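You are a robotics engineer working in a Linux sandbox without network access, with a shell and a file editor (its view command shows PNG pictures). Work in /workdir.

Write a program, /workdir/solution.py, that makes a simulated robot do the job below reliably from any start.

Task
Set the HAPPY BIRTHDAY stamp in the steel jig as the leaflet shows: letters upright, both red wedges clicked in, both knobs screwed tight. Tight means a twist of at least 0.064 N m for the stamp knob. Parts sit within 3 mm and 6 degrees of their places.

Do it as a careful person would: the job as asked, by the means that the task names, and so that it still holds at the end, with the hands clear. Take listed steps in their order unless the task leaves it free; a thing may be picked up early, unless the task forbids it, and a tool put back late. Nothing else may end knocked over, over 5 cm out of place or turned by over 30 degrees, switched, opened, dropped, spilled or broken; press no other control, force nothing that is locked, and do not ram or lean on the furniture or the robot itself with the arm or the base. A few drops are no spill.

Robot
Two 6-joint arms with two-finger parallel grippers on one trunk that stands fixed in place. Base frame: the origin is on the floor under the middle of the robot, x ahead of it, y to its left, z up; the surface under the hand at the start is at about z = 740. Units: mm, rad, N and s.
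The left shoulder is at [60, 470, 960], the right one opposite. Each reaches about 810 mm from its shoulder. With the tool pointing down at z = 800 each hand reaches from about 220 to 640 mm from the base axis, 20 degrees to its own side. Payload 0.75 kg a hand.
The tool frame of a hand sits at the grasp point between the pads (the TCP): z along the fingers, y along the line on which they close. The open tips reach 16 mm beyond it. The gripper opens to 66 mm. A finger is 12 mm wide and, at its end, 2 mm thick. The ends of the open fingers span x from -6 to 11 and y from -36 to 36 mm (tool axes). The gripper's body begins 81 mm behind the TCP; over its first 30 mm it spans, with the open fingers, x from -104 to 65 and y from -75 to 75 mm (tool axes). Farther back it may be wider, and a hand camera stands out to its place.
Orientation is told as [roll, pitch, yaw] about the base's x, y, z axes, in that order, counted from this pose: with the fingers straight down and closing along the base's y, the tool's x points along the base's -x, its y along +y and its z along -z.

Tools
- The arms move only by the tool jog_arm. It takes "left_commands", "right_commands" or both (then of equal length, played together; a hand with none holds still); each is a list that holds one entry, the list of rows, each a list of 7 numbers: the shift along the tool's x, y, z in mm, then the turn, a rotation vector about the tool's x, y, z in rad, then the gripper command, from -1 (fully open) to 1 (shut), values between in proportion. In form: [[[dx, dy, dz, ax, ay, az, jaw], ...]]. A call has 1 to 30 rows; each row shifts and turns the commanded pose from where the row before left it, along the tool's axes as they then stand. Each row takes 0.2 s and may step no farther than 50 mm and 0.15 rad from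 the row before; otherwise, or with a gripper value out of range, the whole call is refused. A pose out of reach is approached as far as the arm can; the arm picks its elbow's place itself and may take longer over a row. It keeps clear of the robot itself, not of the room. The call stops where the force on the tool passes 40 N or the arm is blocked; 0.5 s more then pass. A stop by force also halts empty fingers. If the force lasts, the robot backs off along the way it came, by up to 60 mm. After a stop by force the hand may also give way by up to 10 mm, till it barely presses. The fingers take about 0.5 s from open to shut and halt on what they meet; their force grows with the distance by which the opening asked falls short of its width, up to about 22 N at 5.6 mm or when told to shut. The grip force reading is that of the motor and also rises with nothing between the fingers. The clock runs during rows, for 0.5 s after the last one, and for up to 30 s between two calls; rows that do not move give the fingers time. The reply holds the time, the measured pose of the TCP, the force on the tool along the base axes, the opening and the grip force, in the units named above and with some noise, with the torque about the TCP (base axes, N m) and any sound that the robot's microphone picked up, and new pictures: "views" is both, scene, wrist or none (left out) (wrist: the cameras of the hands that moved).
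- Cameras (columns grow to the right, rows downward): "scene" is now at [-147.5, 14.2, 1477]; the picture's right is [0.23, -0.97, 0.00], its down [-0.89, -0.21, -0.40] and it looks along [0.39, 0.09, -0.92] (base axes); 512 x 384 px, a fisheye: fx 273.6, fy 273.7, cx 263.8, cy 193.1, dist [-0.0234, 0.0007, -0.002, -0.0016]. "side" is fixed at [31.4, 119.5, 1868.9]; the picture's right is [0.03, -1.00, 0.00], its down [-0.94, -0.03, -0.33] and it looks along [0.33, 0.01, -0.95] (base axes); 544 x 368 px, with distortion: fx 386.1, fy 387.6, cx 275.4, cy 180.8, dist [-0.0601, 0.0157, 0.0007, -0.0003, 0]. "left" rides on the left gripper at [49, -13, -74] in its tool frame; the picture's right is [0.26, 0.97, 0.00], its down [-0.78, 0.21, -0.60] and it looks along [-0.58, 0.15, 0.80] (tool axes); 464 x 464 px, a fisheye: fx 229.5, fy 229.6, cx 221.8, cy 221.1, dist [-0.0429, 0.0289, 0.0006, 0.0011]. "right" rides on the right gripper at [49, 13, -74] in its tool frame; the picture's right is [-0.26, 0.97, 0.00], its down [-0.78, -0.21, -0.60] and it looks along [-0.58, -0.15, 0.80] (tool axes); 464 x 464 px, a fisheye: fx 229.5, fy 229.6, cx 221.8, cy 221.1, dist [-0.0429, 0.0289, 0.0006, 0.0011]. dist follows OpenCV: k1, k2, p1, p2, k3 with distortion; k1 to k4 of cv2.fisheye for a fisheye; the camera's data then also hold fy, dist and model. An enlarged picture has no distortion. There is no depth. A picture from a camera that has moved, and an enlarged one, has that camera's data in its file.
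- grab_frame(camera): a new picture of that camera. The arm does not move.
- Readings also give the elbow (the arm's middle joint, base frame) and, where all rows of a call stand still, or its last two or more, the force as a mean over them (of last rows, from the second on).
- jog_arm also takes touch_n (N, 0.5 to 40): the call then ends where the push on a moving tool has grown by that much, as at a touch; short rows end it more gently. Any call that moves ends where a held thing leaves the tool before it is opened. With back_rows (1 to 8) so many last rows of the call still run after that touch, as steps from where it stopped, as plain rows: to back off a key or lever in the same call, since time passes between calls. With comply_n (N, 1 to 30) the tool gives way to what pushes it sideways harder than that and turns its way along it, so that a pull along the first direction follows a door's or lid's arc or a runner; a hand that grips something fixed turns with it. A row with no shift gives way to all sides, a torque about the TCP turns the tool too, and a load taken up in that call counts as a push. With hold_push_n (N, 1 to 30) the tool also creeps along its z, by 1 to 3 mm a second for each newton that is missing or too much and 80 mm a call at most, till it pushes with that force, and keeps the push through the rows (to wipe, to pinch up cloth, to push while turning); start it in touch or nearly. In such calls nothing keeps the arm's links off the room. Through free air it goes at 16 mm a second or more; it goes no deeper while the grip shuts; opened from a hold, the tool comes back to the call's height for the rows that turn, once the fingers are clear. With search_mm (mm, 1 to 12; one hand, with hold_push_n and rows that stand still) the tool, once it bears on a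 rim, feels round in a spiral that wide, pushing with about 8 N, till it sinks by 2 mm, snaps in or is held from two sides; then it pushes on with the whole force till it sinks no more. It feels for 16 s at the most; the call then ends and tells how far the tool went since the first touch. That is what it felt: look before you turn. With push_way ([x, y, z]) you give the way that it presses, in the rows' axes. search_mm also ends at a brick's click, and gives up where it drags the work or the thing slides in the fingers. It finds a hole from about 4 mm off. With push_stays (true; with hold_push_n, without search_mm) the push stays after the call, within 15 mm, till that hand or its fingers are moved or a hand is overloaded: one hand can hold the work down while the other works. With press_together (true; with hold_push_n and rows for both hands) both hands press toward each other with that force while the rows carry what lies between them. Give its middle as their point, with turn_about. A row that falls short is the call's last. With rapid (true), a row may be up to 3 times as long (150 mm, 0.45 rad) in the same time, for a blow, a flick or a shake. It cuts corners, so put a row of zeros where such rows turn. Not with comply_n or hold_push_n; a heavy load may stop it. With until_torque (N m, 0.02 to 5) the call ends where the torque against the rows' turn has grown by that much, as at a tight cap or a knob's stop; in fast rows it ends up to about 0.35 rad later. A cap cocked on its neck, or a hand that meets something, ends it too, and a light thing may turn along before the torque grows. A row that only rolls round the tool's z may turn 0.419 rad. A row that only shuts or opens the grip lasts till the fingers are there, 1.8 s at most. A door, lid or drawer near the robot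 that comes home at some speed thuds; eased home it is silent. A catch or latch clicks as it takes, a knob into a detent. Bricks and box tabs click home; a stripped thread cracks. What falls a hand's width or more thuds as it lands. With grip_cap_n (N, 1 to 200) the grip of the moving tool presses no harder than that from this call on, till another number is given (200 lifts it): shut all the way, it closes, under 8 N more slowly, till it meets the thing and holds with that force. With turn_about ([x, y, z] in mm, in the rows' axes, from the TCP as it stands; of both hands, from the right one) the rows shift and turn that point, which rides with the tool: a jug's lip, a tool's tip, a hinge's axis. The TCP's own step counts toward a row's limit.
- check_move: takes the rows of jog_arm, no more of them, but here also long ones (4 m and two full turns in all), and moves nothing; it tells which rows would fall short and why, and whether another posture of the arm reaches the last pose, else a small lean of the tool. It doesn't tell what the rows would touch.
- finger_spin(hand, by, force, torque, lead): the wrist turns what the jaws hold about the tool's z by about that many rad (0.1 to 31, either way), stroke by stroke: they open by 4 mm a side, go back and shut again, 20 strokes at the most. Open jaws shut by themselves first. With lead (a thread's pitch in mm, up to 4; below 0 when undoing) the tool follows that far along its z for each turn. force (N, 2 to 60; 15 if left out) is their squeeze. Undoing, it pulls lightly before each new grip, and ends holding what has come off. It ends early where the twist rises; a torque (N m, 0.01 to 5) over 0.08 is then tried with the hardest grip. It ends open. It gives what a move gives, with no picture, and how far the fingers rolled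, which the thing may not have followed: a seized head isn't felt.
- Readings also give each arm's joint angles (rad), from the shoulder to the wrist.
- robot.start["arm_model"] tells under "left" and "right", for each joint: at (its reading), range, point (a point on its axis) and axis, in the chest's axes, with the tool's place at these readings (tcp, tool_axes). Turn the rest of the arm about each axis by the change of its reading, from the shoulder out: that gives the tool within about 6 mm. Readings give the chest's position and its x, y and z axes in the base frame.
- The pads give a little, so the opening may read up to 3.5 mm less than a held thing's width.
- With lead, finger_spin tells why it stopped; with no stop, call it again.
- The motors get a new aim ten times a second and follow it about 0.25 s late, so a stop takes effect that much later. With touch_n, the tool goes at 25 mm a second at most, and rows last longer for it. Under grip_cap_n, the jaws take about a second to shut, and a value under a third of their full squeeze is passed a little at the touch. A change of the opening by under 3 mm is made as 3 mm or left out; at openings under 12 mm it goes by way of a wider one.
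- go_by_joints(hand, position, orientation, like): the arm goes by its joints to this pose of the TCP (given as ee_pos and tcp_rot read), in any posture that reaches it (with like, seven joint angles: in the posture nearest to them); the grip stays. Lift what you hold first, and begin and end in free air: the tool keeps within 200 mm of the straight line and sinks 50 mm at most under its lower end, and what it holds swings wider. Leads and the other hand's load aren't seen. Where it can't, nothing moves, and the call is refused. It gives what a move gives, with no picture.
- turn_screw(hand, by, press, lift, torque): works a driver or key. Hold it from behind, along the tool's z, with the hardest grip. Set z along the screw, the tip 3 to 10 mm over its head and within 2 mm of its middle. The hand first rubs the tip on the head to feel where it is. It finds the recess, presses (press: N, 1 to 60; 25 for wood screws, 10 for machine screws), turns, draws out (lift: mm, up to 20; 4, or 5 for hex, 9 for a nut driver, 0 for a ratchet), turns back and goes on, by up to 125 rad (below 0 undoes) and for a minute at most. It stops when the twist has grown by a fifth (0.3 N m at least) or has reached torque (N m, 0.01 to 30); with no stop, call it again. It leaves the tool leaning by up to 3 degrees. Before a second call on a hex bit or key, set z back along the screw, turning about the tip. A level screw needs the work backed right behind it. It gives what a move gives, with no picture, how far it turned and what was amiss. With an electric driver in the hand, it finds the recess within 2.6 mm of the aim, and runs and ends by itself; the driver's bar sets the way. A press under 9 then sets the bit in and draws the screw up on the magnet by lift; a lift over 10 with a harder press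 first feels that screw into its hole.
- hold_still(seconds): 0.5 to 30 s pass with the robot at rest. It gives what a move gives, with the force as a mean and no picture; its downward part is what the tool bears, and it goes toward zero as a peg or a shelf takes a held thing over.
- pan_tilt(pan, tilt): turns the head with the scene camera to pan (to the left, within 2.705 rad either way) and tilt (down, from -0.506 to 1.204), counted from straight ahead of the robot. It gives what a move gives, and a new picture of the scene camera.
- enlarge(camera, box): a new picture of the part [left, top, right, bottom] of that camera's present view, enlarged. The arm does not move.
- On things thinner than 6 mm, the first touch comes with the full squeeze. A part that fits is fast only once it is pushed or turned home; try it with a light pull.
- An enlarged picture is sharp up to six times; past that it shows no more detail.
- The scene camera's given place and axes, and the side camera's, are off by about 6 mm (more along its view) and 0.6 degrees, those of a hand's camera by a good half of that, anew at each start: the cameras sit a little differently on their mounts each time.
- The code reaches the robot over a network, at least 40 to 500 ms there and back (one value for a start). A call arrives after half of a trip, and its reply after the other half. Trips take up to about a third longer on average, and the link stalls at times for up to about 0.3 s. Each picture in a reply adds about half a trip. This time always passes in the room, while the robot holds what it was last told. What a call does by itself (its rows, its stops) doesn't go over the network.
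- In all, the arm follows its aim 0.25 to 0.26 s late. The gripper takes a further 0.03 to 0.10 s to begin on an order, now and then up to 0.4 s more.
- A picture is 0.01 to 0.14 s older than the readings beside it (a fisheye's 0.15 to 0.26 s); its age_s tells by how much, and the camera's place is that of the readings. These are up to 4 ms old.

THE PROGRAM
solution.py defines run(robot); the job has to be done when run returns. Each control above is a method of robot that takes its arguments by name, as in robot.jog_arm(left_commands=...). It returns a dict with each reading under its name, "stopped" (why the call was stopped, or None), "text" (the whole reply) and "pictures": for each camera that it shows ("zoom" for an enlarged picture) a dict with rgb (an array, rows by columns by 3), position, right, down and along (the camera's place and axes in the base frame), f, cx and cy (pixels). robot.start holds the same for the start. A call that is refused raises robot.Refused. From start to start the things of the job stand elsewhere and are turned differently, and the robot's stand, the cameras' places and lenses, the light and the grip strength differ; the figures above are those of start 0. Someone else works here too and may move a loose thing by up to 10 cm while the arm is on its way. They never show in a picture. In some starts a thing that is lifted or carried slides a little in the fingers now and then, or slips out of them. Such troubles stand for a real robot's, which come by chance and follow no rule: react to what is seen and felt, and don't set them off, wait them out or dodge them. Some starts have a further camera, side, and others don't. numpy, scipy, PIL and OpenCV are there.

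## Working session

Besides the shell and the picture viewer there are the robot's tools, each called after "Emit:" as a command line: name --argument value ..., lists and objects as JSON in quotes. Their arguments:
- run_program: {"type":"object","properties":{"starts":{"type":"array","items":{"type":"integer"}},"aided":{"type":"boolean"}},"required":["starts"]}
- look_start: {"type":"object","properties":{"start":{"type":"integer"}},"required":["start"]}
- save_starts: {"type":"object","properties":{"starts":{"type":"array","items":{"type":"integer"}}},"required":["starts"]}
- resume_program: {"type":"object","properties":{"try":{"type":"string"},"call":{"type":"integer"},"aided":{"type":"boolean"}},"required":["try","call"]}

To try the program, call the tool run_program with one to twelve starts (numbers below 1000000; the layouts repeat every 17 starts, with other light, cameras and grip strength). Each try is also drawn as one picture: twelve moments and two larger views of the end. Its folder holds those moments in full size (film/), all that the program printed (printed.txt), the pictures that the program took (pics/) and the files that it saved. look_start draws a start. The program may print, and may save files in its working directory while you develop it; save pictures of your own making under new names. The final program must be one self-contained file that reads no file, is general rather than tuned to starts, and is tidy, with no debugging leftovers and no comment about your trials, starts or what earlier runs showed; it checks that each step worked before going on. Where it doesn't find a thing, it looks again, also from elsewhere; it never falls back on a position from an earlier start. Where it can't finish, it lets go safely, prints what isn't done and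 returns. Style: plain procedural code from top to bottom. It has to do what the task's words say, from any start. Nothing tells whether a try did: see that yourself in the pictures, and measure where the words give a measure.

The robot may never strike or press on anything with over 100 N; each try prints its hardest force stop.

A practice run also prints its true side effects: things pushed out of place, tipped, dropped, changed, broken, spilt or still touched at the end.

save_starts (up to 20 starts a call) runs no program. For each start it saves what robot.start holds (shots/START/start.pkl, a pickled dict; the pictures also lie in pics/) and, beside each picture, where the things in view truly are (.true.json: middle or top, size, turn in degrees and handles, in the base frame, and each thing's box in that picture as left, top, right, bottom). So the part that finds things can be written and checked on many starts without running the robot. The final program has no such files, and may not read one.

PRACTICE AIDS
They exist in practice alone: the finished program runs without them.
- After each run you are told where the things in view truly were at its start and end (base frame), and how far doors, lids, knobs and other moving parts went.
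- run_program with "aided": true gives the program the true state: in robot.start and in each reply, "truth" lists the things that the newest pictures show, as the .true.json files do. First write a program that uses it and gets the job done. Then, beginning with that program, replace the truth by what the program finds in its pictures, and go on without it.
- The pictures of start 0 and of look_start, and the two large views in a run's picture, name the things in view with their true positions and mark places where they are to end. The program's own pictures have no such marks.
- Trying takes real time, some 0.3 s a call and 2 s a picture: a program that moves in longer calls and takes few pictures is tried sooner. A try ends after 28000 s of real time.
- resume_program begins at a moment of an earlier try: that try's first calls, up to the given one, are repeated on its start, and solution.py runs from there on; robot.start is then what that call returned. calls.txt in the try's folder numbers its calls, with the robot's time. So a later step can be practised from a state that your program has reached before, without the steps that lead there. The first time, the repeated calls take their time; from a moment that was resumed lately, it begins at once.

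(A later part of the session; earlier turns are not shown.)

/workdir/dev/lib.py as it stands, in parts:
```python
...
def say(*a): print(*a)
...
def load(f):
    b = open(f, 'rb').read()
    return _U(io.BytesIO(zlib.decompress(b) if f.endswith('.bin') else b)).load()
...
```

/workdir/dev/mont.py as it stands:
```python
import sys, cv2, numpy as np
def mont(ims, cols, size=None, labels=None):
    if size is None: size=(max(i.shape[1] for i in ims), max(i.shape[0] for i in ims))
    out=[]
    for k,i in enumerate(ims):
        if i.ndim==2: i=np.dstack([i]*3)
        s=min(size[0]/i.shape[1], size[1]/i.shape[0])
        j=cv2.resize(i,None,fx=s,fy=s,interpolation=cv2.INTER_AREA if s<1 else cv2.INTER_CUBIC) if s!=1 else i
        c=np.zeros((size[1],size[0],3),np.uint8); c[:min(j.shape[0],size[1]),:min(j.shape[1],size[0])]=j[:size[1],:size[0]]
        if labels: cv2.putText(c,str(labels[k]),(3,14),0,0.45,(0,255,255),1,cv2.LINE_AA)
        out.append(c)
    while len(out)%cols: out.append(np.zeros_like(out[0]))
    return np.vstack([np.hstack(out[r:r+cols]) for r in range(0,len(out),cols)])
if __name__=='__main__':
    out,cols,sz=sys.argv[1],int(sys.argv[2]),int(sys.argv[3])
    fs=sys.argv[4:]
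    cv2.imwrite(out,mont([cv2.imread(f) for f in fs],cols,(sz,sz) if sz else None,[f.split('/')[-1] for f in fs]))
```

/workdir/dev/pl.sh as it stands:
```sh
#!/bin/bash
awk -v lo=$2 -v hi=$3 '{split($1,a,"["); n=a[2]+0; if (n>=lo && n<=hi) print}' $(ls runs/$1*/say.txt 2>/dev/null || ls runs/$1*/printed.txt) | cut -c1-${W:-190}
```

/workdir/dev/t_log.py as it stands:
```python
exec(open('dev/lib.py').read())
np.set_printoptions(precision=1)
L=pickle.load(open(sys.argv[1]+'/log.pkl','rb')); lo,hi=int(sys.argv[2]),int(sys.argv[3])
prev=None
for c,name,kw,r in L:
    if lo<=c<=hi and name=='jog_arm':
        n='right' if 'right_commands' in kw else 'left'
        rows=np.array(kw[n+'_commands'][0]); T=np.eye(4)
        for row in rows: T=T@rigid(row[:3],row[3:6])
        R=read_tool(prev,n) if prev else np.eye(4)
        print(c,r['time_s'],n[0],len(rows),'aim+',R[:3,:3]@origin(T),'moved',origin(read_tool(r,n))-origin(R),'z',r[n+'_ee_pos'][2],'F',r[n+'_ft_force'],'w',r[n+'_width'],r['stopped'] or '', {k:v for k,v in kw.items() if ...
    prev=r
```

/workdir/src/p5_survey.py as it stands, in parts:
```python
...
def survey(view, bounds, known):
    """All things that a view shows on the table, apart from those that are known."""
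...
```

View /tmp/a.png

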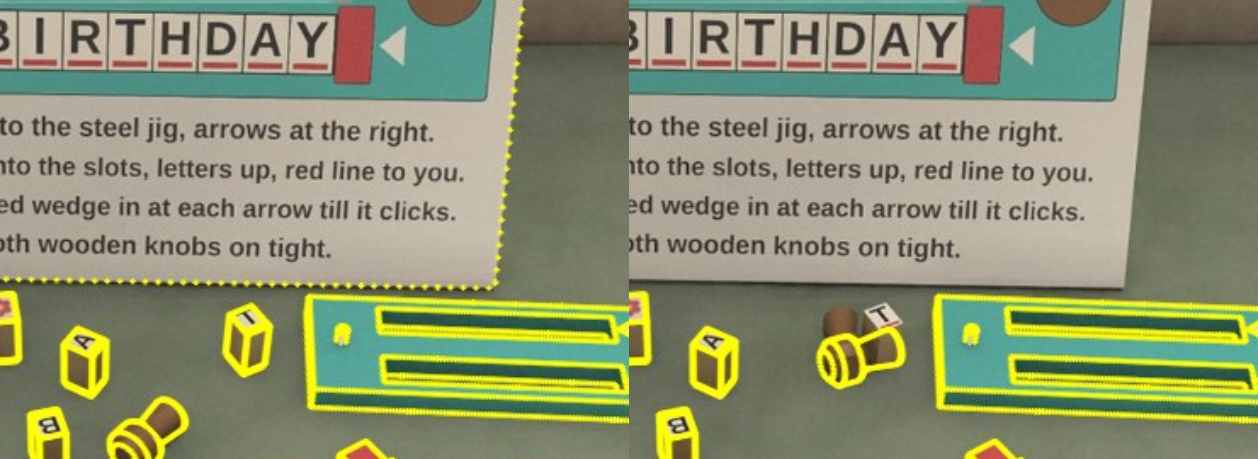

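View /tmp/b.png

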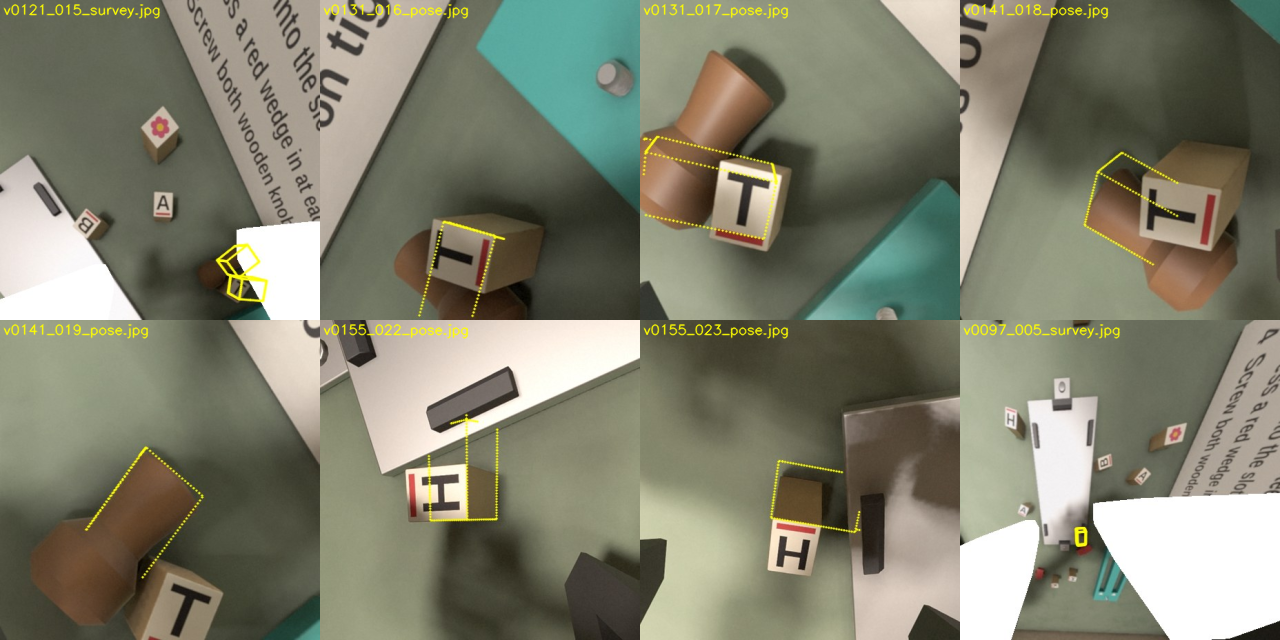

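```bash
cd /workdir; W=170 dev/pl.sh 032_start149 755 815 | head -24; python3 - <<'E'
import cv2,glob,numpy as np
r='runs/032_start149/'
a=cv2.imread(glob.glob(r+'v0775*survey.jpg')[0])
cv2.imwrite('/tmp/c.jpg',a[250:750,650:1250])
E
python3 dev/mont.py /tmp/b.png 4 320 /tmp/c.jpg runs/032_start149/v0765_186* runs/032_start149/v0793*; grep -E "PLAN wedge" runs/032_start149/say.txt | head -6 | cut -c1-170
```

```text
[759 1654s] PRESS 5 [0.9  0.26 0.97] [-3.6, -3.4, 10.8] [-0.31  0.02  0.35]
[760 1655s] REPLY jog_arm {} None ['heard: snap']
[760 1655s] PRESS 9 [1.23 0.02 1.87] [7.3, 7.6, 15.6] [-0.51 -0.14  0.47]
[763 1661s] STEP 20 set_wedge -21.0
[763 1661s] PLAN wedge None [575. -42.] ('right', 'tilt 30', np.float64(37.6), 6.6, False, array([ 310., -120.]), 15.0)
[765 1669s]   fit r wedge share 0.01 [0.6  0.23 0.01] [-0.    0.   -0.02] z 6.6 w 65.9
[765 1669s]   fit r wedge share 0.01 [ 0.4  -0.23  0.03] [ 0.    0.   -1.73] z 6.6 w 65.9
[765 1669s] TROUBLE the wedge is not as it was seen 
[775 1688s] survey {'leaflet': 0, 'jig': 0, 'frame': 0, 'wedge': 1, 'knob': 2} EKL []
[775 1688s] PLAN wedge None [640. -24.] None
[775 1688s]   MAKE ROOM wedge None
[775 1688s] TROUBLE the wedge cannot be reached 
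[782 1688s] survey {'leaflet': 0, 'jig': 0, 'frame': 0, 'wedge': 1, 'knob': 2} EKL []
[793 1750s]   POSE wedge share 0.86 [634.56  -6.3  746.91] was [634.33  -5.4  746.55] axes z [ 1.   -0.   -0.02] cpu 21
[793 1750s] PLAN wedge None [641. -25.] None
[793 1750s]   MAKE ROOM wedge None
[793 1750s] TROUBLE the wedge cannot be reached 
[803 1789s] survey {'leaflet': 0, 'jig': 0, 'frame': 0, 'wedge': 1, 'knob': 2} EKL []
[814 1843s]   POSE wedge share 0.68 [633.91  -5.31 747.88] was [634.33  -5.38 746.55] axes z [ 1.   -0.   -0.01] cpu 22
[814 1843s] PLAN wedge None [640. -24.] None
[814 1843s]   MAKE ROOM wedge None
[814 1843s] TROUBLE the wedge cannot be reached 
[723 1560s] PLAN wedge None [ 387. -166.] ('right', 'tilt 45', np.float64(19.5), 4.5, True, array([472., -93.]), 6.0)
[723 1560s] PLAN wedge None [575. -42.] ('right', 'tilt 30', np.float64(37.6), 6.6, False, array([321., -79.]), 14.2)
[763 1661s] PLAN wedge None [575. -42.] ('right', 'tilt 30', np.float64(37.6), 6.6, False, array([ 310., -120.]), 15.0)
[775 1688s] PLAN wedge None [640. -24.] None
[793 1750s] PLAN wedge None [641. -25.] None
[814 1843s] PLAN wedge None [640. -24.] None
```

View /tmp/b.png

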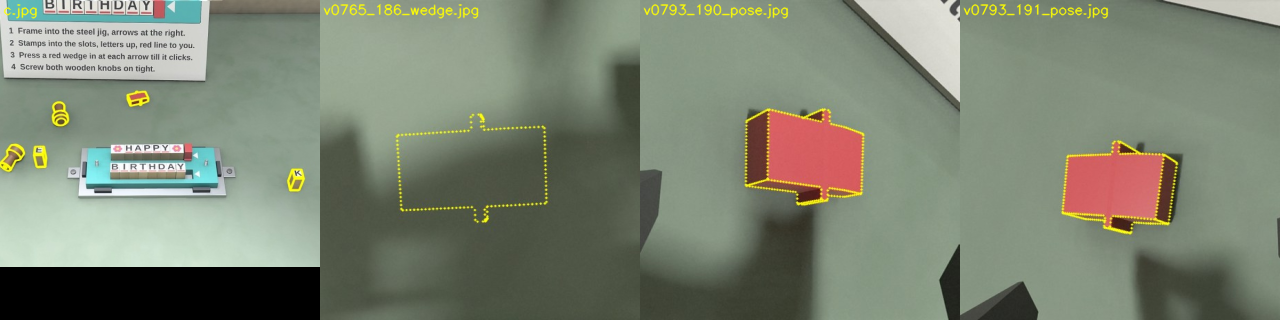

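```bash
cd /workdir; cat > dev/t_moved.py <<'E'
import re,glob,sys,numpy as np,os
for run in sorted(sum([glob.glob(a) for a in sys.argv[1:]],[])):
    f=run+'/say.txt' if os.path.exists(run+'/say.txt') else run+'/printed.txt'
    L=open(f).read().split('\n'); n=0
    for k,l in enumerate(L):
        if 'TROUBLE' in l and 'not as it was seen' in l and n<2:
            n+=1
            def plans(ls): return [m.groups() for m in (re.search(r'PLAN (\w+) (\S+) \[\s*(\S+)\s+(\S+)\]',x) for x in ls) if m]
            j=k
            while 'PLAN' not in L[j]: j-=1
            i=j
            while 'PLAN' in L[i-1]: i-=1
            a=plans(L[i:j+1]); j=k
            while j<len(L)-1 and 'PLAN' not in L[j]: j+=1
            i=j
            while i<len(L)-1 and 'PLAN' in L[i+1]: i+=1
            b=plans(L[j:i+1])
            print(run[5:],l.split()[0],re.search(r'share \S+',L[k-1]).group(),a[0][:2],[x[2:] for x in a],'->',[x[2:] for x in b])
E
python3 dev/t_moved.py 'runs/02[5-9]*' 'runs/032*' | tr -d "'"; python3 - <<'E'
import pickle,glob
s=pickle.load(open(sorted(glob.glob('/workdir/shots/*/start.pkl'))[0],'rb'))
print([j['range'] for j in s['arm_model']['left']['joints']] if 'joints' in s['arm_model']['left'] else s['arm_model']['left'])
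E
cat dev/lib.py
```

```text
025_start101 [331 share 0.00 (stamp, *) [(584., 56.)] -> [(578., 140.)]
025_start102 [147 share 0.02 (stamp, *) [(314., -166.), (555., 86.)] -> [(308., -75.), (555., 85.)]
025_start104 [308 share 0.01 (stamp, *) [(547., 402.)] -> [(569., 336.)]
026_start105 [563 share 0.84 (stamp, H) [(389., 13.)] -> [(391., 14.)]
027_start116 [743 share 0.00 (knob, None) [(406., 143.), (524., 265.)] -> [(440., 293.), (524., 265.)]
027_start117 [599 share 0.46 (stamp, H) [(386., 63.)] -> [(378., 66.)]
027_start117 [1094 share 0.02 (knob, None) [(588., 246.)] -> [(700., 290.)]
028_start121 [313 share 0.02 (stamp, *) [(547., 401.)] -> [(577., 330.)]
028_start121 [323 share 0.50 (stamp, *) [(577., 330.)] -> [(573., 327.)]
028_start129 [342 share 0.01 (stamp, *) [(310., -21.)] -> [(312., -109.)]
028_start132 [974 share 0.02 (knob, None) [(455., 232.)] -> [(401., 242.)]
029_start133 [414 share 0.92 (stamp, I) [(302., -24.)] -> [(300., -23.)]
029_start135 [408 share 0.01 (stamp, *) [(317., -24.)] -> [(273., -76.)]
029_start136 [768 share 0.02 (wedge, None) [(408., -390.)] -> [(440., -446.)]
029_start141 [805 share 0.19 (wedge, None) [(251., -161.)] -> [(266., -178.)]
032_start147 [839 share 0.00 (knob, None) [(286., 275.), (429., 121.)] -> [(286., 275.), (345., 102.)]
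032_start149 [765 share 0.01 (wedge, None) [(575., -42.)] -> [(640., -24.)]
032_start150 [428 share 0.98 (stamp, I) [(302., -24.)] -> [(302., -23.)]
032_start151 [85 share 0.05 (knob, None) [(546., -63.)] -> [(369., 70.)]
032_start153 [986 share 0.21 (knob, None) [(285., 4.)] -> [(278., -1.)]
032_start155 [461 share 0.15 (stamp, I) [(305., -57.)] -> [(309., -66.)]
{'at': [-0.47473, 0.07732, 0.0, 1.8017, 0.00017, 1.29818, -0.47403], 'range': [[-3.05433, 3.05433], [-1.81514, 1.22173], [0.0, 0.0], [0.03491, 3.10669], [-3.05433, 3.05433], [-1.8326, 2.19911], [-3.05433, 3.05433]], 'point': [[60.0, 470.0, -48.0], [60.0, 470.0, 0.0], [60.0, 470.0, 0.0], [133.4, 507.7, 294.5], [302.9, 594.8, 233.8], [387.7, 638.4, 203.5], [384.4, 636.7, 98.8]], 'axis': [[0.0, 0.0, -1.0], [-0.457, 0.8895, 0.0], [0.0, 0.0, 0.0], [-0.457, 0.8895, 0.0], [-0.8475, -0.4355, 0.3035], [-0.4571, 0.8894, -0.0001], [0.0317, 0.0164, 0.9994]], 'slides': [False, False, False, False, False, False, False], 'tcp': [381.4, 635.1, 3.8], 'tool_axes': [[-0.9995, -0.0012, 0.031], [-0.0017, 0.9999, -0.0164], [-0.0309, -0.0164, -0.9994]]}
import sys, glob, pickle, time
sys.path.insert(0, '/workdir/dev')
for _f in sorted(glob.glob('/workdir/src/p*.py')): exec(compile(open(_f).read(), _f, 'exec'))
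from mont import mont
np.set_printoptions(suppress=True, linewidth=200, precision=2)
def overlay(view, items, screens=(), gamma=0.7, scale=1.0):
    im = cv2.resize((255*(view.rgb[..., ::-1]/255.)**gamma).astype(np.uint8), None, fx=scale, fy=scale, interpolation=cv2.INTER_CUBIC)
    for shape, pose, col in items:
        for u in project(view, carry(pose, shape.points[edges_in_view(view, shape, pose, list(screens))])):
            cv2.circle(im, tuple(np.round(((u + .5)*scale - .5)*16).astype(int)), 13, col, -1, cv2.LINE_AA, 4)
    return im
def survey_log(s):
    return pickle.load(open(glob.glob(f'/workdir/runs/00[89]_start{s}/log.pkl')[0], 'rb'))
import io, zlib
def say(*a): print(*a)
_KINDS = dict(L=LETTER_STAMP, F=FLOWER_STAMP, FRAME=FRAME, WEDGE=WEDGE, KNOB=KNOB, JIG=JIG, LEAFLET=LEAFLET, Record=Record)
class _U(pickle.Unpickler):
    def persistent_load(s, k): return _KINDS[k]
    def find_class(s, m, n): return Record if n == 'SimpleNamespace' else super().find_class(m, n)
def load(f):
    b = open(f, 'rb').read()
    return _U(io.BytesIO(zlib.decompress(b) if f.endswith('.bin') else b)).load()
def cell_at(f): return Record(**load(f)[2])
```

```bash
cd /workdir; W=150 dev/pl.sh 032_start155 440 480 | head -16; python3 dev/t_log.py runs/032_start155 449 459 | cut -c1-120; W=150 dev/pl.sh 029_start141 785 815 | head -12;  W=150 dev/pl.sh 032_start150 826 845 | head -12; python3 dev/mont.py /tmp/b.png 5 256 $(ls runs/032_start155/v04[4-7]*{stamp,pose}*.jpg | head -8) runs/032_start150/v0428* $(ls runs/029_start141/v0{79,80}*wedge*.jpg | tail -3) $(ls runs/032_start150/v08[2-4]*wedge*.jpg | head -3)
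```

```text
[445 972s]     settle 5 [ 0.28 -0.14 -1.22] [0.1  0.14 0.09]
[448 975s]   fit l stampIH share 0.67 [-1.11 -0.2   1.49] [ 0.43 -0.99  0.69] z 27.8 w 15.0
[448 975s]   fit l stampIH share 0.86 [ 0.39 -0.03 -0.03] [-0.03  1.1  -0.03] z 27.9 w 15.0
[451 986s]   fit l stampIH share 0.67 [-0.5   0.13  0.01] [ 0.25 -1.41 -0.42] z 28.4 w 15.0
[451 986s]   fit l stampIH share 0.84 [-0.06  0.07  0.04] [ 0.16 -0.06 -0.36] z 28.3 w 15.0
[458 998s] PLAN stamp I [305. -57.] ('right', 'tilt 15', np.float64(20.0), 4.5, True, array([425., -89.]), 3.4)
[461 1010s]   fit r stampI share 0.15 [-3.57  0.66 -0.32] [ 0.22 -0.35 -1.52] z -0.3 w 66.0
[461 1010s] TROUBLE the stamp is not as it was seen 
[469 1016s] survey {'leaflet': 0, 'jig': 0, 'frame': 0, 'wedge': 2, 'knob': 2} ?ADEHKLRTY [('stamp', None, array([299., -78., 758.]))]
[473 1035s]   POSE stamp share 0.63 [309.04 -83.83 750.15] was [299.21 -78.24 757.98] axes z [ 0.    1.   -0.02] cpu 50
[475 1071s]   READ I 0.09 [-0.   -1.   -0.02]
[475 1071s] PLAN stamp I [309. -66.] ('right', 'tilt 46', np.float64(16.0), 4.5, False, array([307., -82.]), 7.0)
[477 1077s]   fit r stampI share 0.81 [-0.73 -1.16 -0.72] [ 0.05  1.06 -0.1 ] z 10.7 w 66.0
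449 982.5 l 30 aim+ [-203.4 -264.8   72.9] moved [-203.1 -261.2   72.1] z 885.9 F [12.8, -12.9, -1.3] w 15.0  
450 986.0 l 14 aim+ [-120.9  -40.6  -93.7] moved [-116.6  -45.6  -71. ] z 814.9 F [-2.5, 6.9, 3.1] w 15.0  
452 988.5 l 6 aim+ [  3.1  -3.7 -20.5] moved [  1.   -3.9 -22. ] z 792.9 F [-2.5, 4.0, 4.3] w 15.0  
453 989.8 l 3 aim+ [ 0.5 -0.7 -3.6] moved [ 1.  -1.5 -3.4] z 789.5 F [-1.3, 1.2, 4.0] w 15.0  
454 991.2 l 3 aim+ [-1.8  0.3 -5.4] moved [ 1.   0.2 -3.9] z 785.6 F [-1.9, 3.5, 6.3] w 15.0  
455 992.5 l 3 aim+ [ 4.2 -4.2 14.6] moved [ 2.1 -2.6  4.3] z 789.9 F [-5.7, 9.4, -0.1] w 15.0  
456 994.2 l 4 aim+ [0. 0. 0.] moved [-0.3 -0.5  0.2] z 790.1 F [-0.2, -0.9, 0.7] w 26.0  
457 996.1 l 6 aim+ [ 1.8 -3.  41.8] moved [-0.1  1.1 25.4] z 815.5 F [5.2, -10.0, -5.6] w 26.0  
458 997.9 l 4 aim+ [0. 0. 0.] moved [0.2 1.  0.3] z 815.8 F [4.9, -7.5, -5.2] w 66.0  
459 1004.0 l 26 aim+ [-59.  535.2 179.7] moved [-59.3 535.2 185.9] z 1001.7 F [-0.3, -0.9, 2.3] w 66.0  
[786 1500s]     glide 3 miss [ 0.14  0.77 -1.7 ] [ 0.16 -0.08  0.15] [-9.9, -5.0, 3.5]
[787 1501s]     glide 1 miss [ 0.58  0.62 -1.58] [ 0.38 -0.21 -0.09] [-11.7, -7.9, 5.8]
[793 1512s]   fit r frame share 0.67 [-2.13  0.22 -0.91] [0.11 0.25 0.03] z 7.1 w 65.6
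[793 1512s]   fit r wedge share 0.64 [0.81 0.96 2.07] [-0.14  0.09  1.06] z 9.9 w 65.6
[793 1512s]   IN FRAME [0.78 0.91 2.07] [-0.14  0.09  1.06]
[798 1520s] PRESS 5 [0.33 1.22 1.15] [-12.7, -12.9, 7.0] [ 0.48 -0.1  -0.15]
[799 1522s] PRESS 9 [0.12 0.56 1.37] [5.1, 3.8, 12.5] [ 0.27 -0.02 -0.15]
[800 1523s] REPLY jog_arm {} None ['heard: snap']
[800 1523s] PRESS 13 [0.26 1.28 2.37] [-9.8, -9.1, 13.3] [ 0.33 -0.17 -0.15]
[803 1530s] STEP 20 set_wedge -21.0
[803 1530s] PLAN wedge None [ 251. -161.] ('right', 'tilt 40', np.float64(19.5), 4.5, False, array([ 319., -205.]), 11.9)
[805 1536s]   fit r wedge share 0.09 [2.03 2.63 0.43] [ 0.06 -0.11 -1.73] z 38.4 w 65.6
[826 1999s]   fit r wedge share 0.89 [-0.44 -0.83 -1.4 ] [ 1.47  0.48 -1.38] z 5.3 w 65.9
[826 1999s]   fit r wedge share 0.65 [0.22 0.1  0.85] [ 0.58  0.08 -0.02] z 5.8 w 65.9
[832 2011s] TROUBLE the wedge is not between the fingers 
[844 2026s] survey {'leaflet': 0, 'jig': 0, 'frame': 0, 'wedge': 1, 'knob': 2} EKL []
[844 2026s] PLAN wedge None [ 301. -256.] ('right', 'tilt 0', np.float64(37.6), 4.5, False, array([283., -89.]), 9.6)
```

View /tmp/b.png

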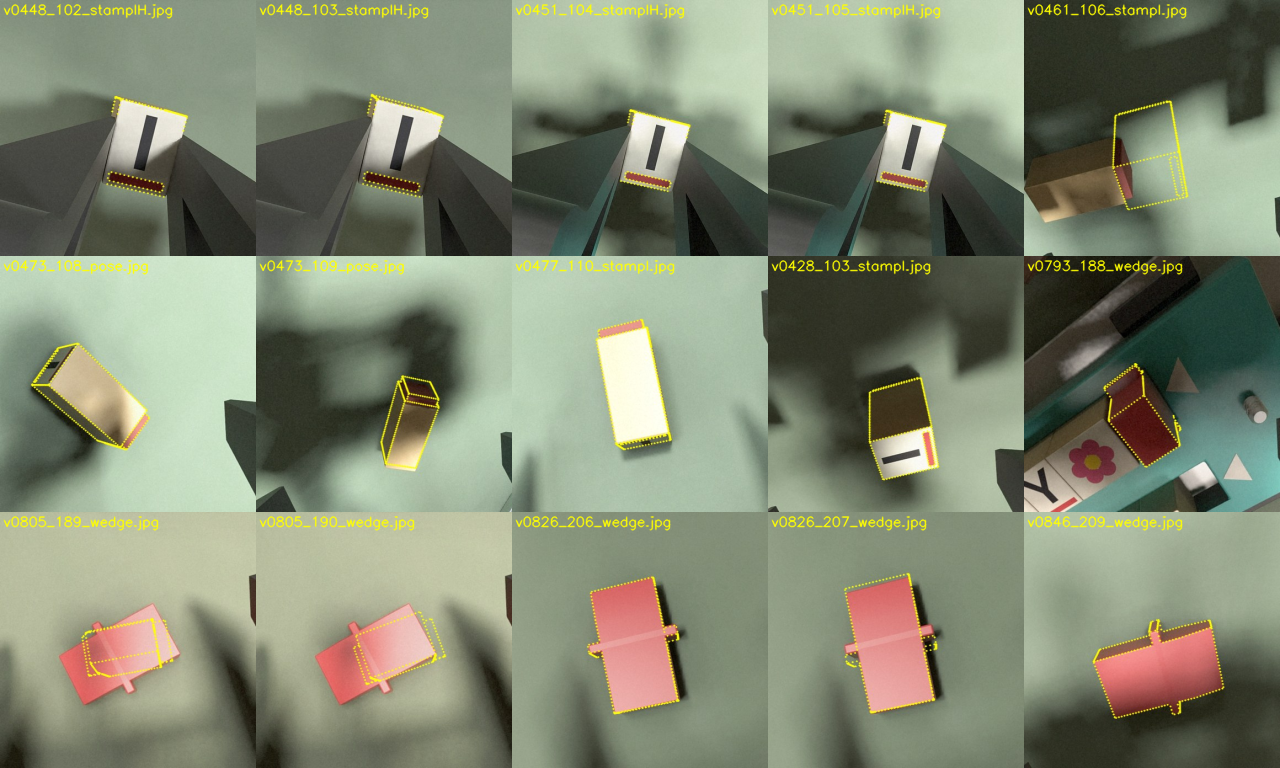

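```bash
cd /workdir && ls src dev && wc -l src/*.py && cat src/p1_geometry.py src/p2_models.py src/p3_fit.py
```

```text
dev:
base.py
build.sh
calib_data.py
calib_fit.py
ed.py
explore1.py
explore2.py
explore3.py
explore4.py
explore5.py
explore6.py
explore7.py
fingerfit.pkl
fingers.pkl
glyph.py
hook.py
hook2.py
hv.py
lay.py
layouts.pkl
lib.py
m_finger.py
m_frame.py
m_rest.py
m_wedge.py
meas.py
mont.py
pl.sh
plot.py
res.sh
rig.py
sum.sh
t_b2.py
t_bias.py
t_block.py
t_cal.py
t_cal2.py
t_cal3.py
t_cal4.py
t_cal5.py
t_cal6.py
t_cal7.py
t_cal8.py
t_cal9.py
t_entry.py
t_fing.py
t_flip.py
t_h117.py
t_hold.py
t_inframe.py
t_j.py
t_jig.py
t_leaf.py
t_leaf2.py
t_leaf3.py
t_leaf4.py
t_log.py
t_moved.py
t_moves.py
t_pad.py
t_plan.py
t_rows.py
t_settle.py
t_shares.py
t_stiff.py
t_stroke.py
t_survey.py
t_twist.py
v1.py
v10.py
v11.py
v12.py
v13.py
v2.py
v3.py
v4.py
v5.py
v6.py
v7.py
v8.py
v9.py
views.pkl
views_cal.pkl
x_knob1.py
x_knob2.py
x_knob3.py
x_knob4.py
x_knob5.py

src:
p1_geometry.py
p2_models.py
p3_fit.py
p4_letters.py
p5_survey.py
p6_arms.py
p7_clearance.py
p8_calibration.py
p9_plan.py
pa_skills.py
pb_search.py
pc_steps.py
pz_main.py
  149 src/p1_geometry.py
  147 src/p2_models.py
  106 src/p3_fit.py
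   86 src/p4_letters.py
  195 src/p5_survey.py
  140 src/p6_arms.py
  112 src/p7_clearance.py
  178 src/p8_calibration.py
  140 src/p9_plan.py
  258 src/pa_skills.py
  147 src/pb_search.py
  285 src/pc_steps.py
   59 src/pz_main.py
 2002 total
"""Sets the HAPPY BIRTHDAY stamp in its steel jig, in the order that the leaflet gives.

The head camera finds the parts, and the stamps serve as landmarks for calibrating cameras and joints.
Each part is measured again by a hand camera before it is gripped, while it is held and once it is placed.
Units are mm, rad, N and s. A pose is a 4 x 4 matrix in the base frame unless it is said otherwise.
"""
import itertools
from collections import Counter

import cv2
import numpy as np
from numpy.linalg import inv, norm
from scipy import ndimage
from scipy.optimize import least_squares
from scipy.spatial import ConvexHull
from scipy.spatial.transform import Rotation


class Record:
    """A bundle of named values."""

    def __init__(self, **values):
        vars(self).update(values)


class Trouble(Exception):
    """A step has not worked."""


# ---------------------------------------------------------------- poses and cameras

X, Y, Z = np.eye(3)
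DEG = np.pi / 180
TABLE = 740.0


def rigid(shift=(0, 0, 0), turn=(0, 0, 0)):
    """The pose with this origin and rotation vector; arrays of them give arrays of poses."""
    shift, turn = np.broadcast_arrays(np.asarray(shift, float), np.asarray(turn, float))
    pose = np.zeros(shift.shape[:-1] + (4, 4))
    if turn.size:
        pose[..., :3, :3] = Rotation.from_rotvec(turn.reshape(-1, 3).copy()).as_matrix().reshape(turn.shape + (3,))
    pose[..., :3, 3] = shift
    pose[..., 3, 3] = 1
    return pose


def about(axis, angle):
    return rigid(turn=np.multiply.outer(angle, axis))


def origin(pose):
    return pose[..., :3, 3]


def turn_of(pose):
    return Rotation.from_matrix(pose[..., :3, :3]).as_rotvec()


def heading(pose):
    return np.arctan2(pose[1, 0], pose[0, 0])


def carry(pose, points):
    """Points given in a pose's own axes, in the axes that the pose is given in."""
    points = np.asarray(points, float)
    moved = points @ np.swapaxes(pose[..., :3, :3], -1, -2)
    return moved + (origin(pose) if points.ndim == 1 else origin(pose)[..., None, :])


def unit(vectors):
    return vectors / (norm(vectors, axis=-1, keepdims=True) + 1e-12)


def view_of(picture):
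    """A picture of the robot's with its camera's nominal pose."""
    u, _, vt = np.linalg.svd(np.array([picture['right'], picture['down'], picture['along']], float).T)
    pose = rigid(picture['position'])
    pose[:3, :3] = u @ vt
    return Record(rgb=np.asarray(picture['rgb']), pose=pose,
                  focal=np.array([picture['f'], picture.get('fy', picture['f'])], float),
                  centre=np.array([picture['cx'], picture['cy']], float),
                  fisheye=picture['dist'] if picture.get('model') == 'fisheye' else None)


def project(view, points):
    local = (np.asarray(points, float) - origin(view.pose)) @ view.pose[:3, :3]
    if view.fisheye is None:
        return local[..., :2] / np.maximum(local[..., 2:], 1e-3) * view.focal + view.centre
    angle = np.arctan2(norm(local[..., :2], axis=-1, keepdims=True), local[..., 2:])
    radius = angle * np.polyval([*view.fisheye[::-1], 1], angle ** 2)
    return unit(local[..., :2]) * radius * view.focal + view.centre


def rays(view, pixels):
    """The directions in which a view without distortion sees these pixels."""
    flat = (np.asarray(pixels, float) - view.centre) / view.focal
    return np.concatenate([flat, np.ones_like(flat[..., :1])], -1) @ view.pose[:3, :3].T


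def on_level(view, pixels, height):
    way = rays(view, pixels)
    return origin(view.pose) + way * (height - view.pose[2, 3]) / way[..., 2:]


def in_picture(view, pixels, border):
    size = np.array(view.rgb.shape[1::-1])
    return ((pixels >= border) & (pixels <= size - 1 - border)).all(-1)


def sample(image, pixels):
    pixels = pixels.astype(np.float32)
    return cv2.remap(image, pixels[..., 0], pixels[..., 1], cv2.INTER_LINEAR, borderMode=cv2.BORDER_REPLICATE)


# ---------------------------------------------------------------- the arms' kinematics

UPPER_ARM, FOREARM, HAND = np.array([59.55, 0, 300]), 300.0, 199.8
SIDES = {'left': 1, 'right': -1}
DOWN = np.diag([-1.0, 1, -1, 1])


def links(arm, joints):
    """The poses of upper arm, forearm and tool at these joint angles."""
    q = np.moveaxis(np.asarray(joints, float), -1, 0)
    upper = rigid(arm.shoulder, np.multiply.outer(q[0], Z)) @ about(Y, q[1])
    fore = upper @ rigid(UPPER_ARM, np.multiply.outer(q[2], Y))
    wrist = fore @ rigid(FOREARM * Z, np.multiply.outer(q[3], Z)) @ about(Y, q[4])
    return upper, fore, wrist @ rigid(HAND * Z, np.multiply.outer(q[5], Z))


def tool_at(arm, joints):
    return links(arm, joints)[2]


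def joints_for(arm, tool):
    """The joint angles, elbow up and wrist bent down, for poses of the tool; nan where out of reach."""
    wrist = origin(tool) - HAND * tool[..., :3, 2] - arm.shoulder
    upper, lean = norm(UPPER_ARM), np.arctan2(UPPER_ARM[0], UPPER_ARM[2])
    cosine = ((wrist ** 2).sum(-1) - upper ** 2 - FOREARM ** 2) / (2 * upper * FOREARM)
    bend = np.arccos(np.clip(cosine, -1, 1))
    waist = np.arctan2(wrist[..., 1], wrist[..., 0])
    slope = np.arctan2(norm(wrist[..., :2], axis=-1), wrist[..., 2])
    shoulder = slope - np.arctan2(FOREARM * np.sin(bend), upper + FOREARM * np.cos(bend)) - lean
    rest = about(Y, -shoulder - bend - lean) @ about(Z, -waist) @ tool
    joints = np.stack([waist, shoulder, bend + lean, np.arctan2(rest[..., 1, 2], rest[..., 0, 2]),
                       np.arccos(np.clip(rest[..., 2, 2], -1, 1)),
                       np.arctan2(rest[..., 2, 1], -rest[..., 2, 0])], -1)
    return np.where((np.abs(cosine) <= 1)[..., None], joints, np.nan)


# ---------------------------------------------------------------- the parts' shapes

def block(xs, ys, zs):
    return np.array(list(itertools.product(xs, ys, zs)), float)


def turned(profile, x=0.0, sides=32):
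    """The corners of a solid of revolution about z, from its (height, radius) pairs."""
    angles = (np.arange(sides) + 0.5) * 2 * np.pi / sides
    return np.array([(x + r * np.cos(a), r * np.sin(a), z) for z, r in profile for a in angles])


def patch(xs, ys, z):
    return np.array([(xs[0], ys[0], z), (xs[1], ys[0], z), (xs[1], ys[1], z), (xs[0], ys[1], z)], float)


def faces_of(solid):
    return np.unique(ConvexHull(solid).equations.round(5), axis=0)


def shape_of(solids, marks=(), spacing=1.5, bevel=0.15):
    """A part's model from convex solids and polygons painted on it.

    It holds points along the outer edges, each with the edge's direction and the normals of its two faces.
    The edges show a little inside the solids' own, by the bevel.
    """
    faces = [faces_of(solid) for solid in solids]
    edges = []
    for solid, planes in zip(solids, faces):
        on = np.abs(solid @ planes[:, :3].T + planes[:, 3]) < 0.01
        for i, j in zip(*np.nonzero(np.triu(on.T.astype(int) @ on == 2, 1))):
            edges.append((*solid[on[:, i] & on[:, j]], planes[i, :3], planes[j, :3]))
    for mark in marks:
        normal = unit(np.cross(mark[1] - mark[0], mark[2] - mark[1]))
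        edges += [(a, b, normal, normal) for a, b in zip(mark, np.roll(mark, 1, 0))]
    rows = []
    for a, b, first, second in edges:
        count = max(1, int(norm(b - a) / spacing))
        rows += [(a + (b - a) * (k + 0.5) / count, unit(b - a), first, second) for k in range(count)]
    points, ways, first, second = np.array(rows).transpose(1, 0, 2)
    fold = (first * second).sum(1)
    buried = np.zeros(len(points), bool)
    for own, other in ((first, second), (second, first)):
        probe = points + 0.4 * unit(other - fold[:, None] * own) - 0.03 * own
        for planes in faces:
            buried |= (probe @ planes[:, :3].T + planes[:, 3] < 0).all(1) & (fold < 0.9999)
    keep = ~buried
    points = points - bevel * (first + second) * ((fold < 0.9999) / (1 + fold))[:, None]
    faces = [planes + (0, 0, 0, bevel) for planes in faces]
    corners = np.vstack(solids)
    return Record(solids=solids, faces=faces, points=points[keep], ways=ways[keep], first=first[keep],
                  second=second[keep], sharp=((fold < 0.87) | (fold > 0.9999))[keep], corners=corners,
                  middle=(corners.min(0) + corners.max(0)) / 2)


STAMP_HEIGHT, STAMP_DEPTH = 36.0, 20.0
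FRAME_HEIGHT, SLOT_END, SLOT_MIDDLE, STUD_X, STUD_TOP = 16.0, 71.5, 21.0, 96.0, 28.0
JIG_HEIGHT = 8.0
RED_LINE = (-6.7, 6.7), (-8.9, -6.8)


def frame_shape():
    heights, along = (0, FRAME_HEIGHT), (-SLOT_END, SLOT_END)
    solids = [block(along, (-10.5, 10.5), heights)]
    marks = []
    for s in (-1, 1):
        solids += [block(along, (31.5 * s, 40 * s), heights), block((SLOT_END * s, 114 * s), (-40, 40), heights),
                   turned([(FRAME_HEIGHT, 3), (STUD_TOP - 0.8, 3), (STUD_TOP, 2.2)], STUD_X * s, 16)]
        y = SLOT_MIDDLE * s
        marks.append(np.array([(74, y, FRAME_HEIGHT), (83, y - 7, FRAME_HEIGHT), (83, y + 7, FRAME_HEIGHT)], float))
    return shape_of(solids, marks, 2.0)


def jig_shape():
    stop = np.vstack([block((-15, 15), (0, 8), (JIG_HEIGHT,)), block((-15, 15), (0,), (13,)),
                      block((-15, 15), (2.5, 8), (16,))])
    places = [rigid((x, 40.5, 0)) for x in (-85, 85)] + [rigid((114.6, 0, 0), -90 * DEG * Z)]
    stops = [carry(about(Z, a) @ place, stop) for a in (0, np.pi) for place in places]
    tabs = [block((127.5 * s, 148 * s), (-12, 12), (0, 4)) for s in (-1, 1)]
    return shape_of(stops + tabs + [block((-127.5, 127.5), (-53.2, 53.2), (0, JIG_HEIGHT))], spacing=2.0)


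def wedge_shape():
    """Upright, with the origin on the floor of the slot that it sits in."""
    body = np.vstack([block((-4.5, 4.5), (-9.75, 9.75), (0.4,)), block((-6.55, 6.55), (-9.75, 9.75), (10, 38))])
    return shape_of([body] + [block((-6.55, 6.55), (9.75 * s, 13.55 * s), (16.1, 18.9)) for s in (-1, 1)], spacing=1.0)


def knob_shape():
    """Upright, with the mouth of its hole at the origin."""
    hole = turned([(0, 3.3)], sides=12)[::-1]
    return shape_of([turned([(0, 10.5), (1, 11), (22, 8.5)]), turned([(22, 8.5), (29, 14), (41, 14), (46, 9)])],
                    [hole], 1.0, 0.0)


# A finger at its tip and at its root: its span in x, its span in y outward from the opening, and its z.
FINGER = ((-1.94, 7.55), (-14.7, 20.5)), ((-0.09, 2.8), (3.45, 15.2)), (16.23, -20.2)
FINGERTIP = np.array([2.8, 0, 14.8])


def resting(shape, turn):
    """The pose, turned like another, in which a shape touches the level z = 0 with its middle over the origin."""
    turn = rigid(-origin(turn)) @ turn
    return rigid(-carry(turn, shape.middle) * (1, 1, 0) - carry(turn, shape.corners)[:, 2].min() * Z) @ turn


def kind_of(name, shape, colour, rests, twins=(0,), grips=(), rounding=0.0):
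    """A kind of part.

    Rests are the turns in which it can lie on a level, the steadiest first. Twins are the turns about its own z
    that change nothing. Grips are the (axis, point, width) at which the fingertips may close on it; they give the
    grasps, which are poses of the tool in the part's axes.
    """
    rests = [resting(shape, rigid(turn=turn)) for turn in rests]
    boxes = [(rigid((s.min(0) + s.max(0)) / 2), np.ptp(s, axis=0) / 2, rounding) for s in shape.solids]
    leans = about(Z, np.array([0, np.pi]))[:, None] @ about(Y, np.arange(0, 360, 5) * DEG) @ rigid(-FINGERTIP)
    grasps = [(rigid(point, np.cross(Y, axis) * np.pi / 2) @ lean, width)
              for axis, point, width in grips for lean in leans.reshape(-1, 4, 4)]
    return Record(name=name, shape=shape, colour=colour, rests=rests, twins=about(Z, np.array(twins) * DEG),
                  grasps=np.array([grasp for grasp, _ in grasps]), widths=np.array([width for _, width in grasps]),
                  boxes=boxes, radius=norm(shape.corners - shape.middle, axis=1).max())


def stamp_kind(length, marks, twins):
    wood = block((-length / 2, length / 2), (-10, 10), (3, STAMP_HEIGHT))
    rubber = block((1 - length / 2, length / 2 - 1), (-9, 9), (0, 3))
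    shape = shape_of([wood, rubber], marks, 1.0)
    grips = [(axis, (0, 0, z), width) for z in (23, 14, 30) for axis, width in ((Y, STAMP_DEPTH), (X, length))]
    return kind_of('stamp', shape, 'tan', [0 * X, 90 * DEG * Y, 90 * DEG * X, np.pi * X], twins, grips)


LETTER_STAMP = stamp_kind(16.0, [patch(*RED_LINE, STAMP_HEIGHT)], (0,))
FLOWER_STAMP = stamp_kind(24.0, [], (0, 180))
STAMPS = [LETTER_STAMP, FLOWER_STAMP]
FRAME = kind_of('frame', frame_shape(), 'teal', [0 * X], (0,), [(Y, (x, 0, 7), 21.0) for x in (0, -15, 15)])
WEDGE = kind_of('wedge', wedge_shape(), 'red', [90 * DEG * Y, 180 * DEG * X], (0, 180),
                [(Y, (0, 0, 28), 19.5), (Y, (0, 0, 8), 19.5), (Z, (0, 0, 19), 37.6)])
KNOB = kind_of('knob', knob_shape(), 'brown', [86 * DEG * Y, 0 * X, 180 * DEG * X], range(0, 360, 15),
               [(Y, (0, 0, 35), 28.0), (Z, (0, 0, 23), 46.0)], 8.0)
JIG = kind_of('jig', jig_shape(), 'grey', [0 * X], (0, 180))
FINISHED = kind_of('finished', shape_of([block((-114, 114), (-40, 40), (0, 38)),
                                         block((-110, 110), (-14, 14), (38, 62))]), 'teal', [0 * X])
DRAWING = kind_of('drawing', shape_of([block((-194, 194), (117, 257), (-0.1, 0))], (), 8.0, 0.0), 'teal', [0 * X])
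DRAWING.rests = [rigid(-94 * Y, 60 * DEG * X)]
LEAFLET = kind_of('leaflet', shape_of([block((-211, 211), (0, 305), (-40, 0))], spacing=8.0), 'grey', [0 * X])


# ---------------------------------------------------------------- fitting a shape to a picture's edges

def hidden_by(faces, eye, points, margin):
    """Which points lie behind a convex solid, grown by a margin, as seen from the eye."""
    near = faces[:, :3] @ eye + faces[:, 3] - margin
    far = points @ faces[:, :3].T + faces[:, 3] - margin
    crossing = near / (near - far + 1e-12)
    enter = np.where((near > 0) & (far <= 0), crossing, 0).max(1)
    leave = np.where((near <= 0) & (far > 0), crossing, 1).min(1)
    return (enter < leave) & ~((near > 0) & (far > 0)).any(1)


def edges_in_view(view, shape, pose, screens):
    """Which of a shape's edge points a view shows. Screens are the (faces, pose, margin) of other solids."""
    eye = carry(inv(pose), origin(view.pose))
    first, second = (((eye - shape.points) * normal).sum(1) > 0 for normal in (shape.first, shape.second))
    shown = (first != second) | (first & second & shape.sharp)
    shown = np.flatnonzero(shown & in_picture(view, project(view, carry(pose, shape.points)), 5))
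    for faces, place, margin in [(faces, pose, -0.15) for faces in shape.faces] + screens:
        back = inv(place)
        shown = shown[~hidden_by(faces, carry(back, origin(view.pose)), carry(back @ pose, shape.points[shown]), margin)]
    return shown


def edges_across(view, pixels, normals, reach):
    """The picture's edges along each normal: their offsets in pixels, and how clear each is, from 0 to 1."""
    steps = np.arange(-reach - 4, reach + 5)
    along = normals[:, ::-1] * (1, -1)
    grid = (pixels[:, None, None] + steps[:, None, None] * normals[:, None, None]
            + np.arange(-3, 4)[:, None] * along[:, None, None])
    strip = sample(view.rgb, grid.reshape(len(pixels), -1, 2)).reshape(len(pixels), len(steps), -1, 3)
    strip = strip.mean(2, dtype=np.float32)
    level = ndimage.uniform_filter1d(strip, 7, axis=1) + 10
    slope = ndimage.gaussian_filter1d(strip, 1.0, axis=1, order=1)
    grey = level / level.sum(2, keepdims=True) * slope.sum(2, keepdims=True)
    size = norm(grey, axis=2) + 2.5 * norm(slope - grey, axis=2)
    before, after = np.roll(size, 1, 1), np.roll(size, -1, 1)
    crisp = size - (np.roll(size, 3, 1) + np.roll(size, -3, 1)) / 2
    contrast = np.maximum(crisp - 1.5 * np.median(size), 0) / level.mean(2)
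    clear = np.where((size > before) & (size >= after), contrast / (contrast + 0.04), 0)
    offsets = steps + np.clip(0.5 * (before - after) / (before - 2 * size + after - 1e-9), -0.5, 0.5)
    return offsets[:, 4:-4], clear[:, 4:-4]


GUESSES = np.vstack([np.zeros(6), np.random.default_rng(0).normal(size=(2500, 6))])


def fit(views, shape, pose, spread, axes=None, screens=()):
    """Fit a shape's pose to the edges in some views.

    Spread is how far the given pose may be off: three shifts and three turns in degrees, in the base's axes or in
    those of the pose `axes`. Returns the pose and the share of its edges that were found.
    """
    pivot = rigid(carry(pose, shape.middle))
    if axes is not None:
        pivot[:3, :3] = axes[:3, :3]
    local = inv(pivot) @ pose
    spread = np.asarray(spread, float) * np.repeat([1, DEG], 3)

    def posed(x):
        return pivot @ rigid((x * spread)[..., :3], (x * spread)[..., 3:]) @ local

    def measure(x, reach):
        """The edges near the outline at x, and how far each unit of x moves the outline across them."""
        poses, lines = posed(x + np.vstack([np.zeros(6), 0.01 * np.eye(6)])), []
        for view in views:
            shown = edges_in_view(view, shape, poses[0], list(screens))
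            shown = shown[::1 + len(shown) // 500]
            if len(shown):
                pixels = project(view, carry(poses, shape.points[shown]))
                ahead = project(view, carry(poses[0], shape.points[shown] + 0.01 * shape.ways[shown]))
                normals = unit(ahead - pixels[0])[:, ::-1] * (1, -1)
                lines.append((view, pixels[0], normals, 100 * ((pixels[1:] - pixels[0]) * normals).sum(2).T))
        if sum(len(line[1]) for line in lines) < 12:
            return None
        slopes = np.vstack([line[3] for line in lines])
        scale = np.sqrt((slopes ** 2).sum(1).mean())
        reach = int(np.clip(reach * scale, 5, 90))
        offsets, clear = (np.vstack(part) for part in zip(*(edges_across(*line[:3], reach) for line in lines)))
        return slopes, scale, reach, offsets, clear

    x = np.zeros(6)
    for width in (1.0, 0.35, 0.12):
        found = measure(x, 3 * width)
        if found is None:
            return pose, 0.0
        slopes, scale, reach, offsets, clear = found
        if width * scale < 1:
            break
        blur = max(0.8, 0.2 * width * scale)
        score = np.minimum(ndimage.gaussian_filter1d(clear, blur, axis=1, mode='constant') * blur * 2.5, 1)
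        columns = np.clip(np.rint(width * GUESSES @ slopes.T).astype(int) + reach, 0, 2 * reach)
        total = score[np.arange(len(score)), columns].mean(1) - 0.004 * ((x + width * GUESSES) ** 2).sum(1)
        x = x + width * GUESSES[total.argmax()]
    for blurs in ((3, 2, 2, 1.5), (1.5, 1, 1, 1)):
        slopes, _, _, offsets, clear = measure(x, 0) or found
        step, rows = np.zeros(6), np.arange(len(slopes))
        for blur in blurs:
            weights = clear * np.exp(-0.5 * ((offsets - (slopes @ step)[:, None]) / blur) ** 2)
            best = weights.argmax(1)
            weighted = slopes.T * weights[rows, best]
            step = np.linalg.solve(weighted @ slopes + np.eye(6), weighted @ offsets[rows, best] - x)
        x = x + step
    return posed(x), (weights[rows, best] > 0.15).mean()
```

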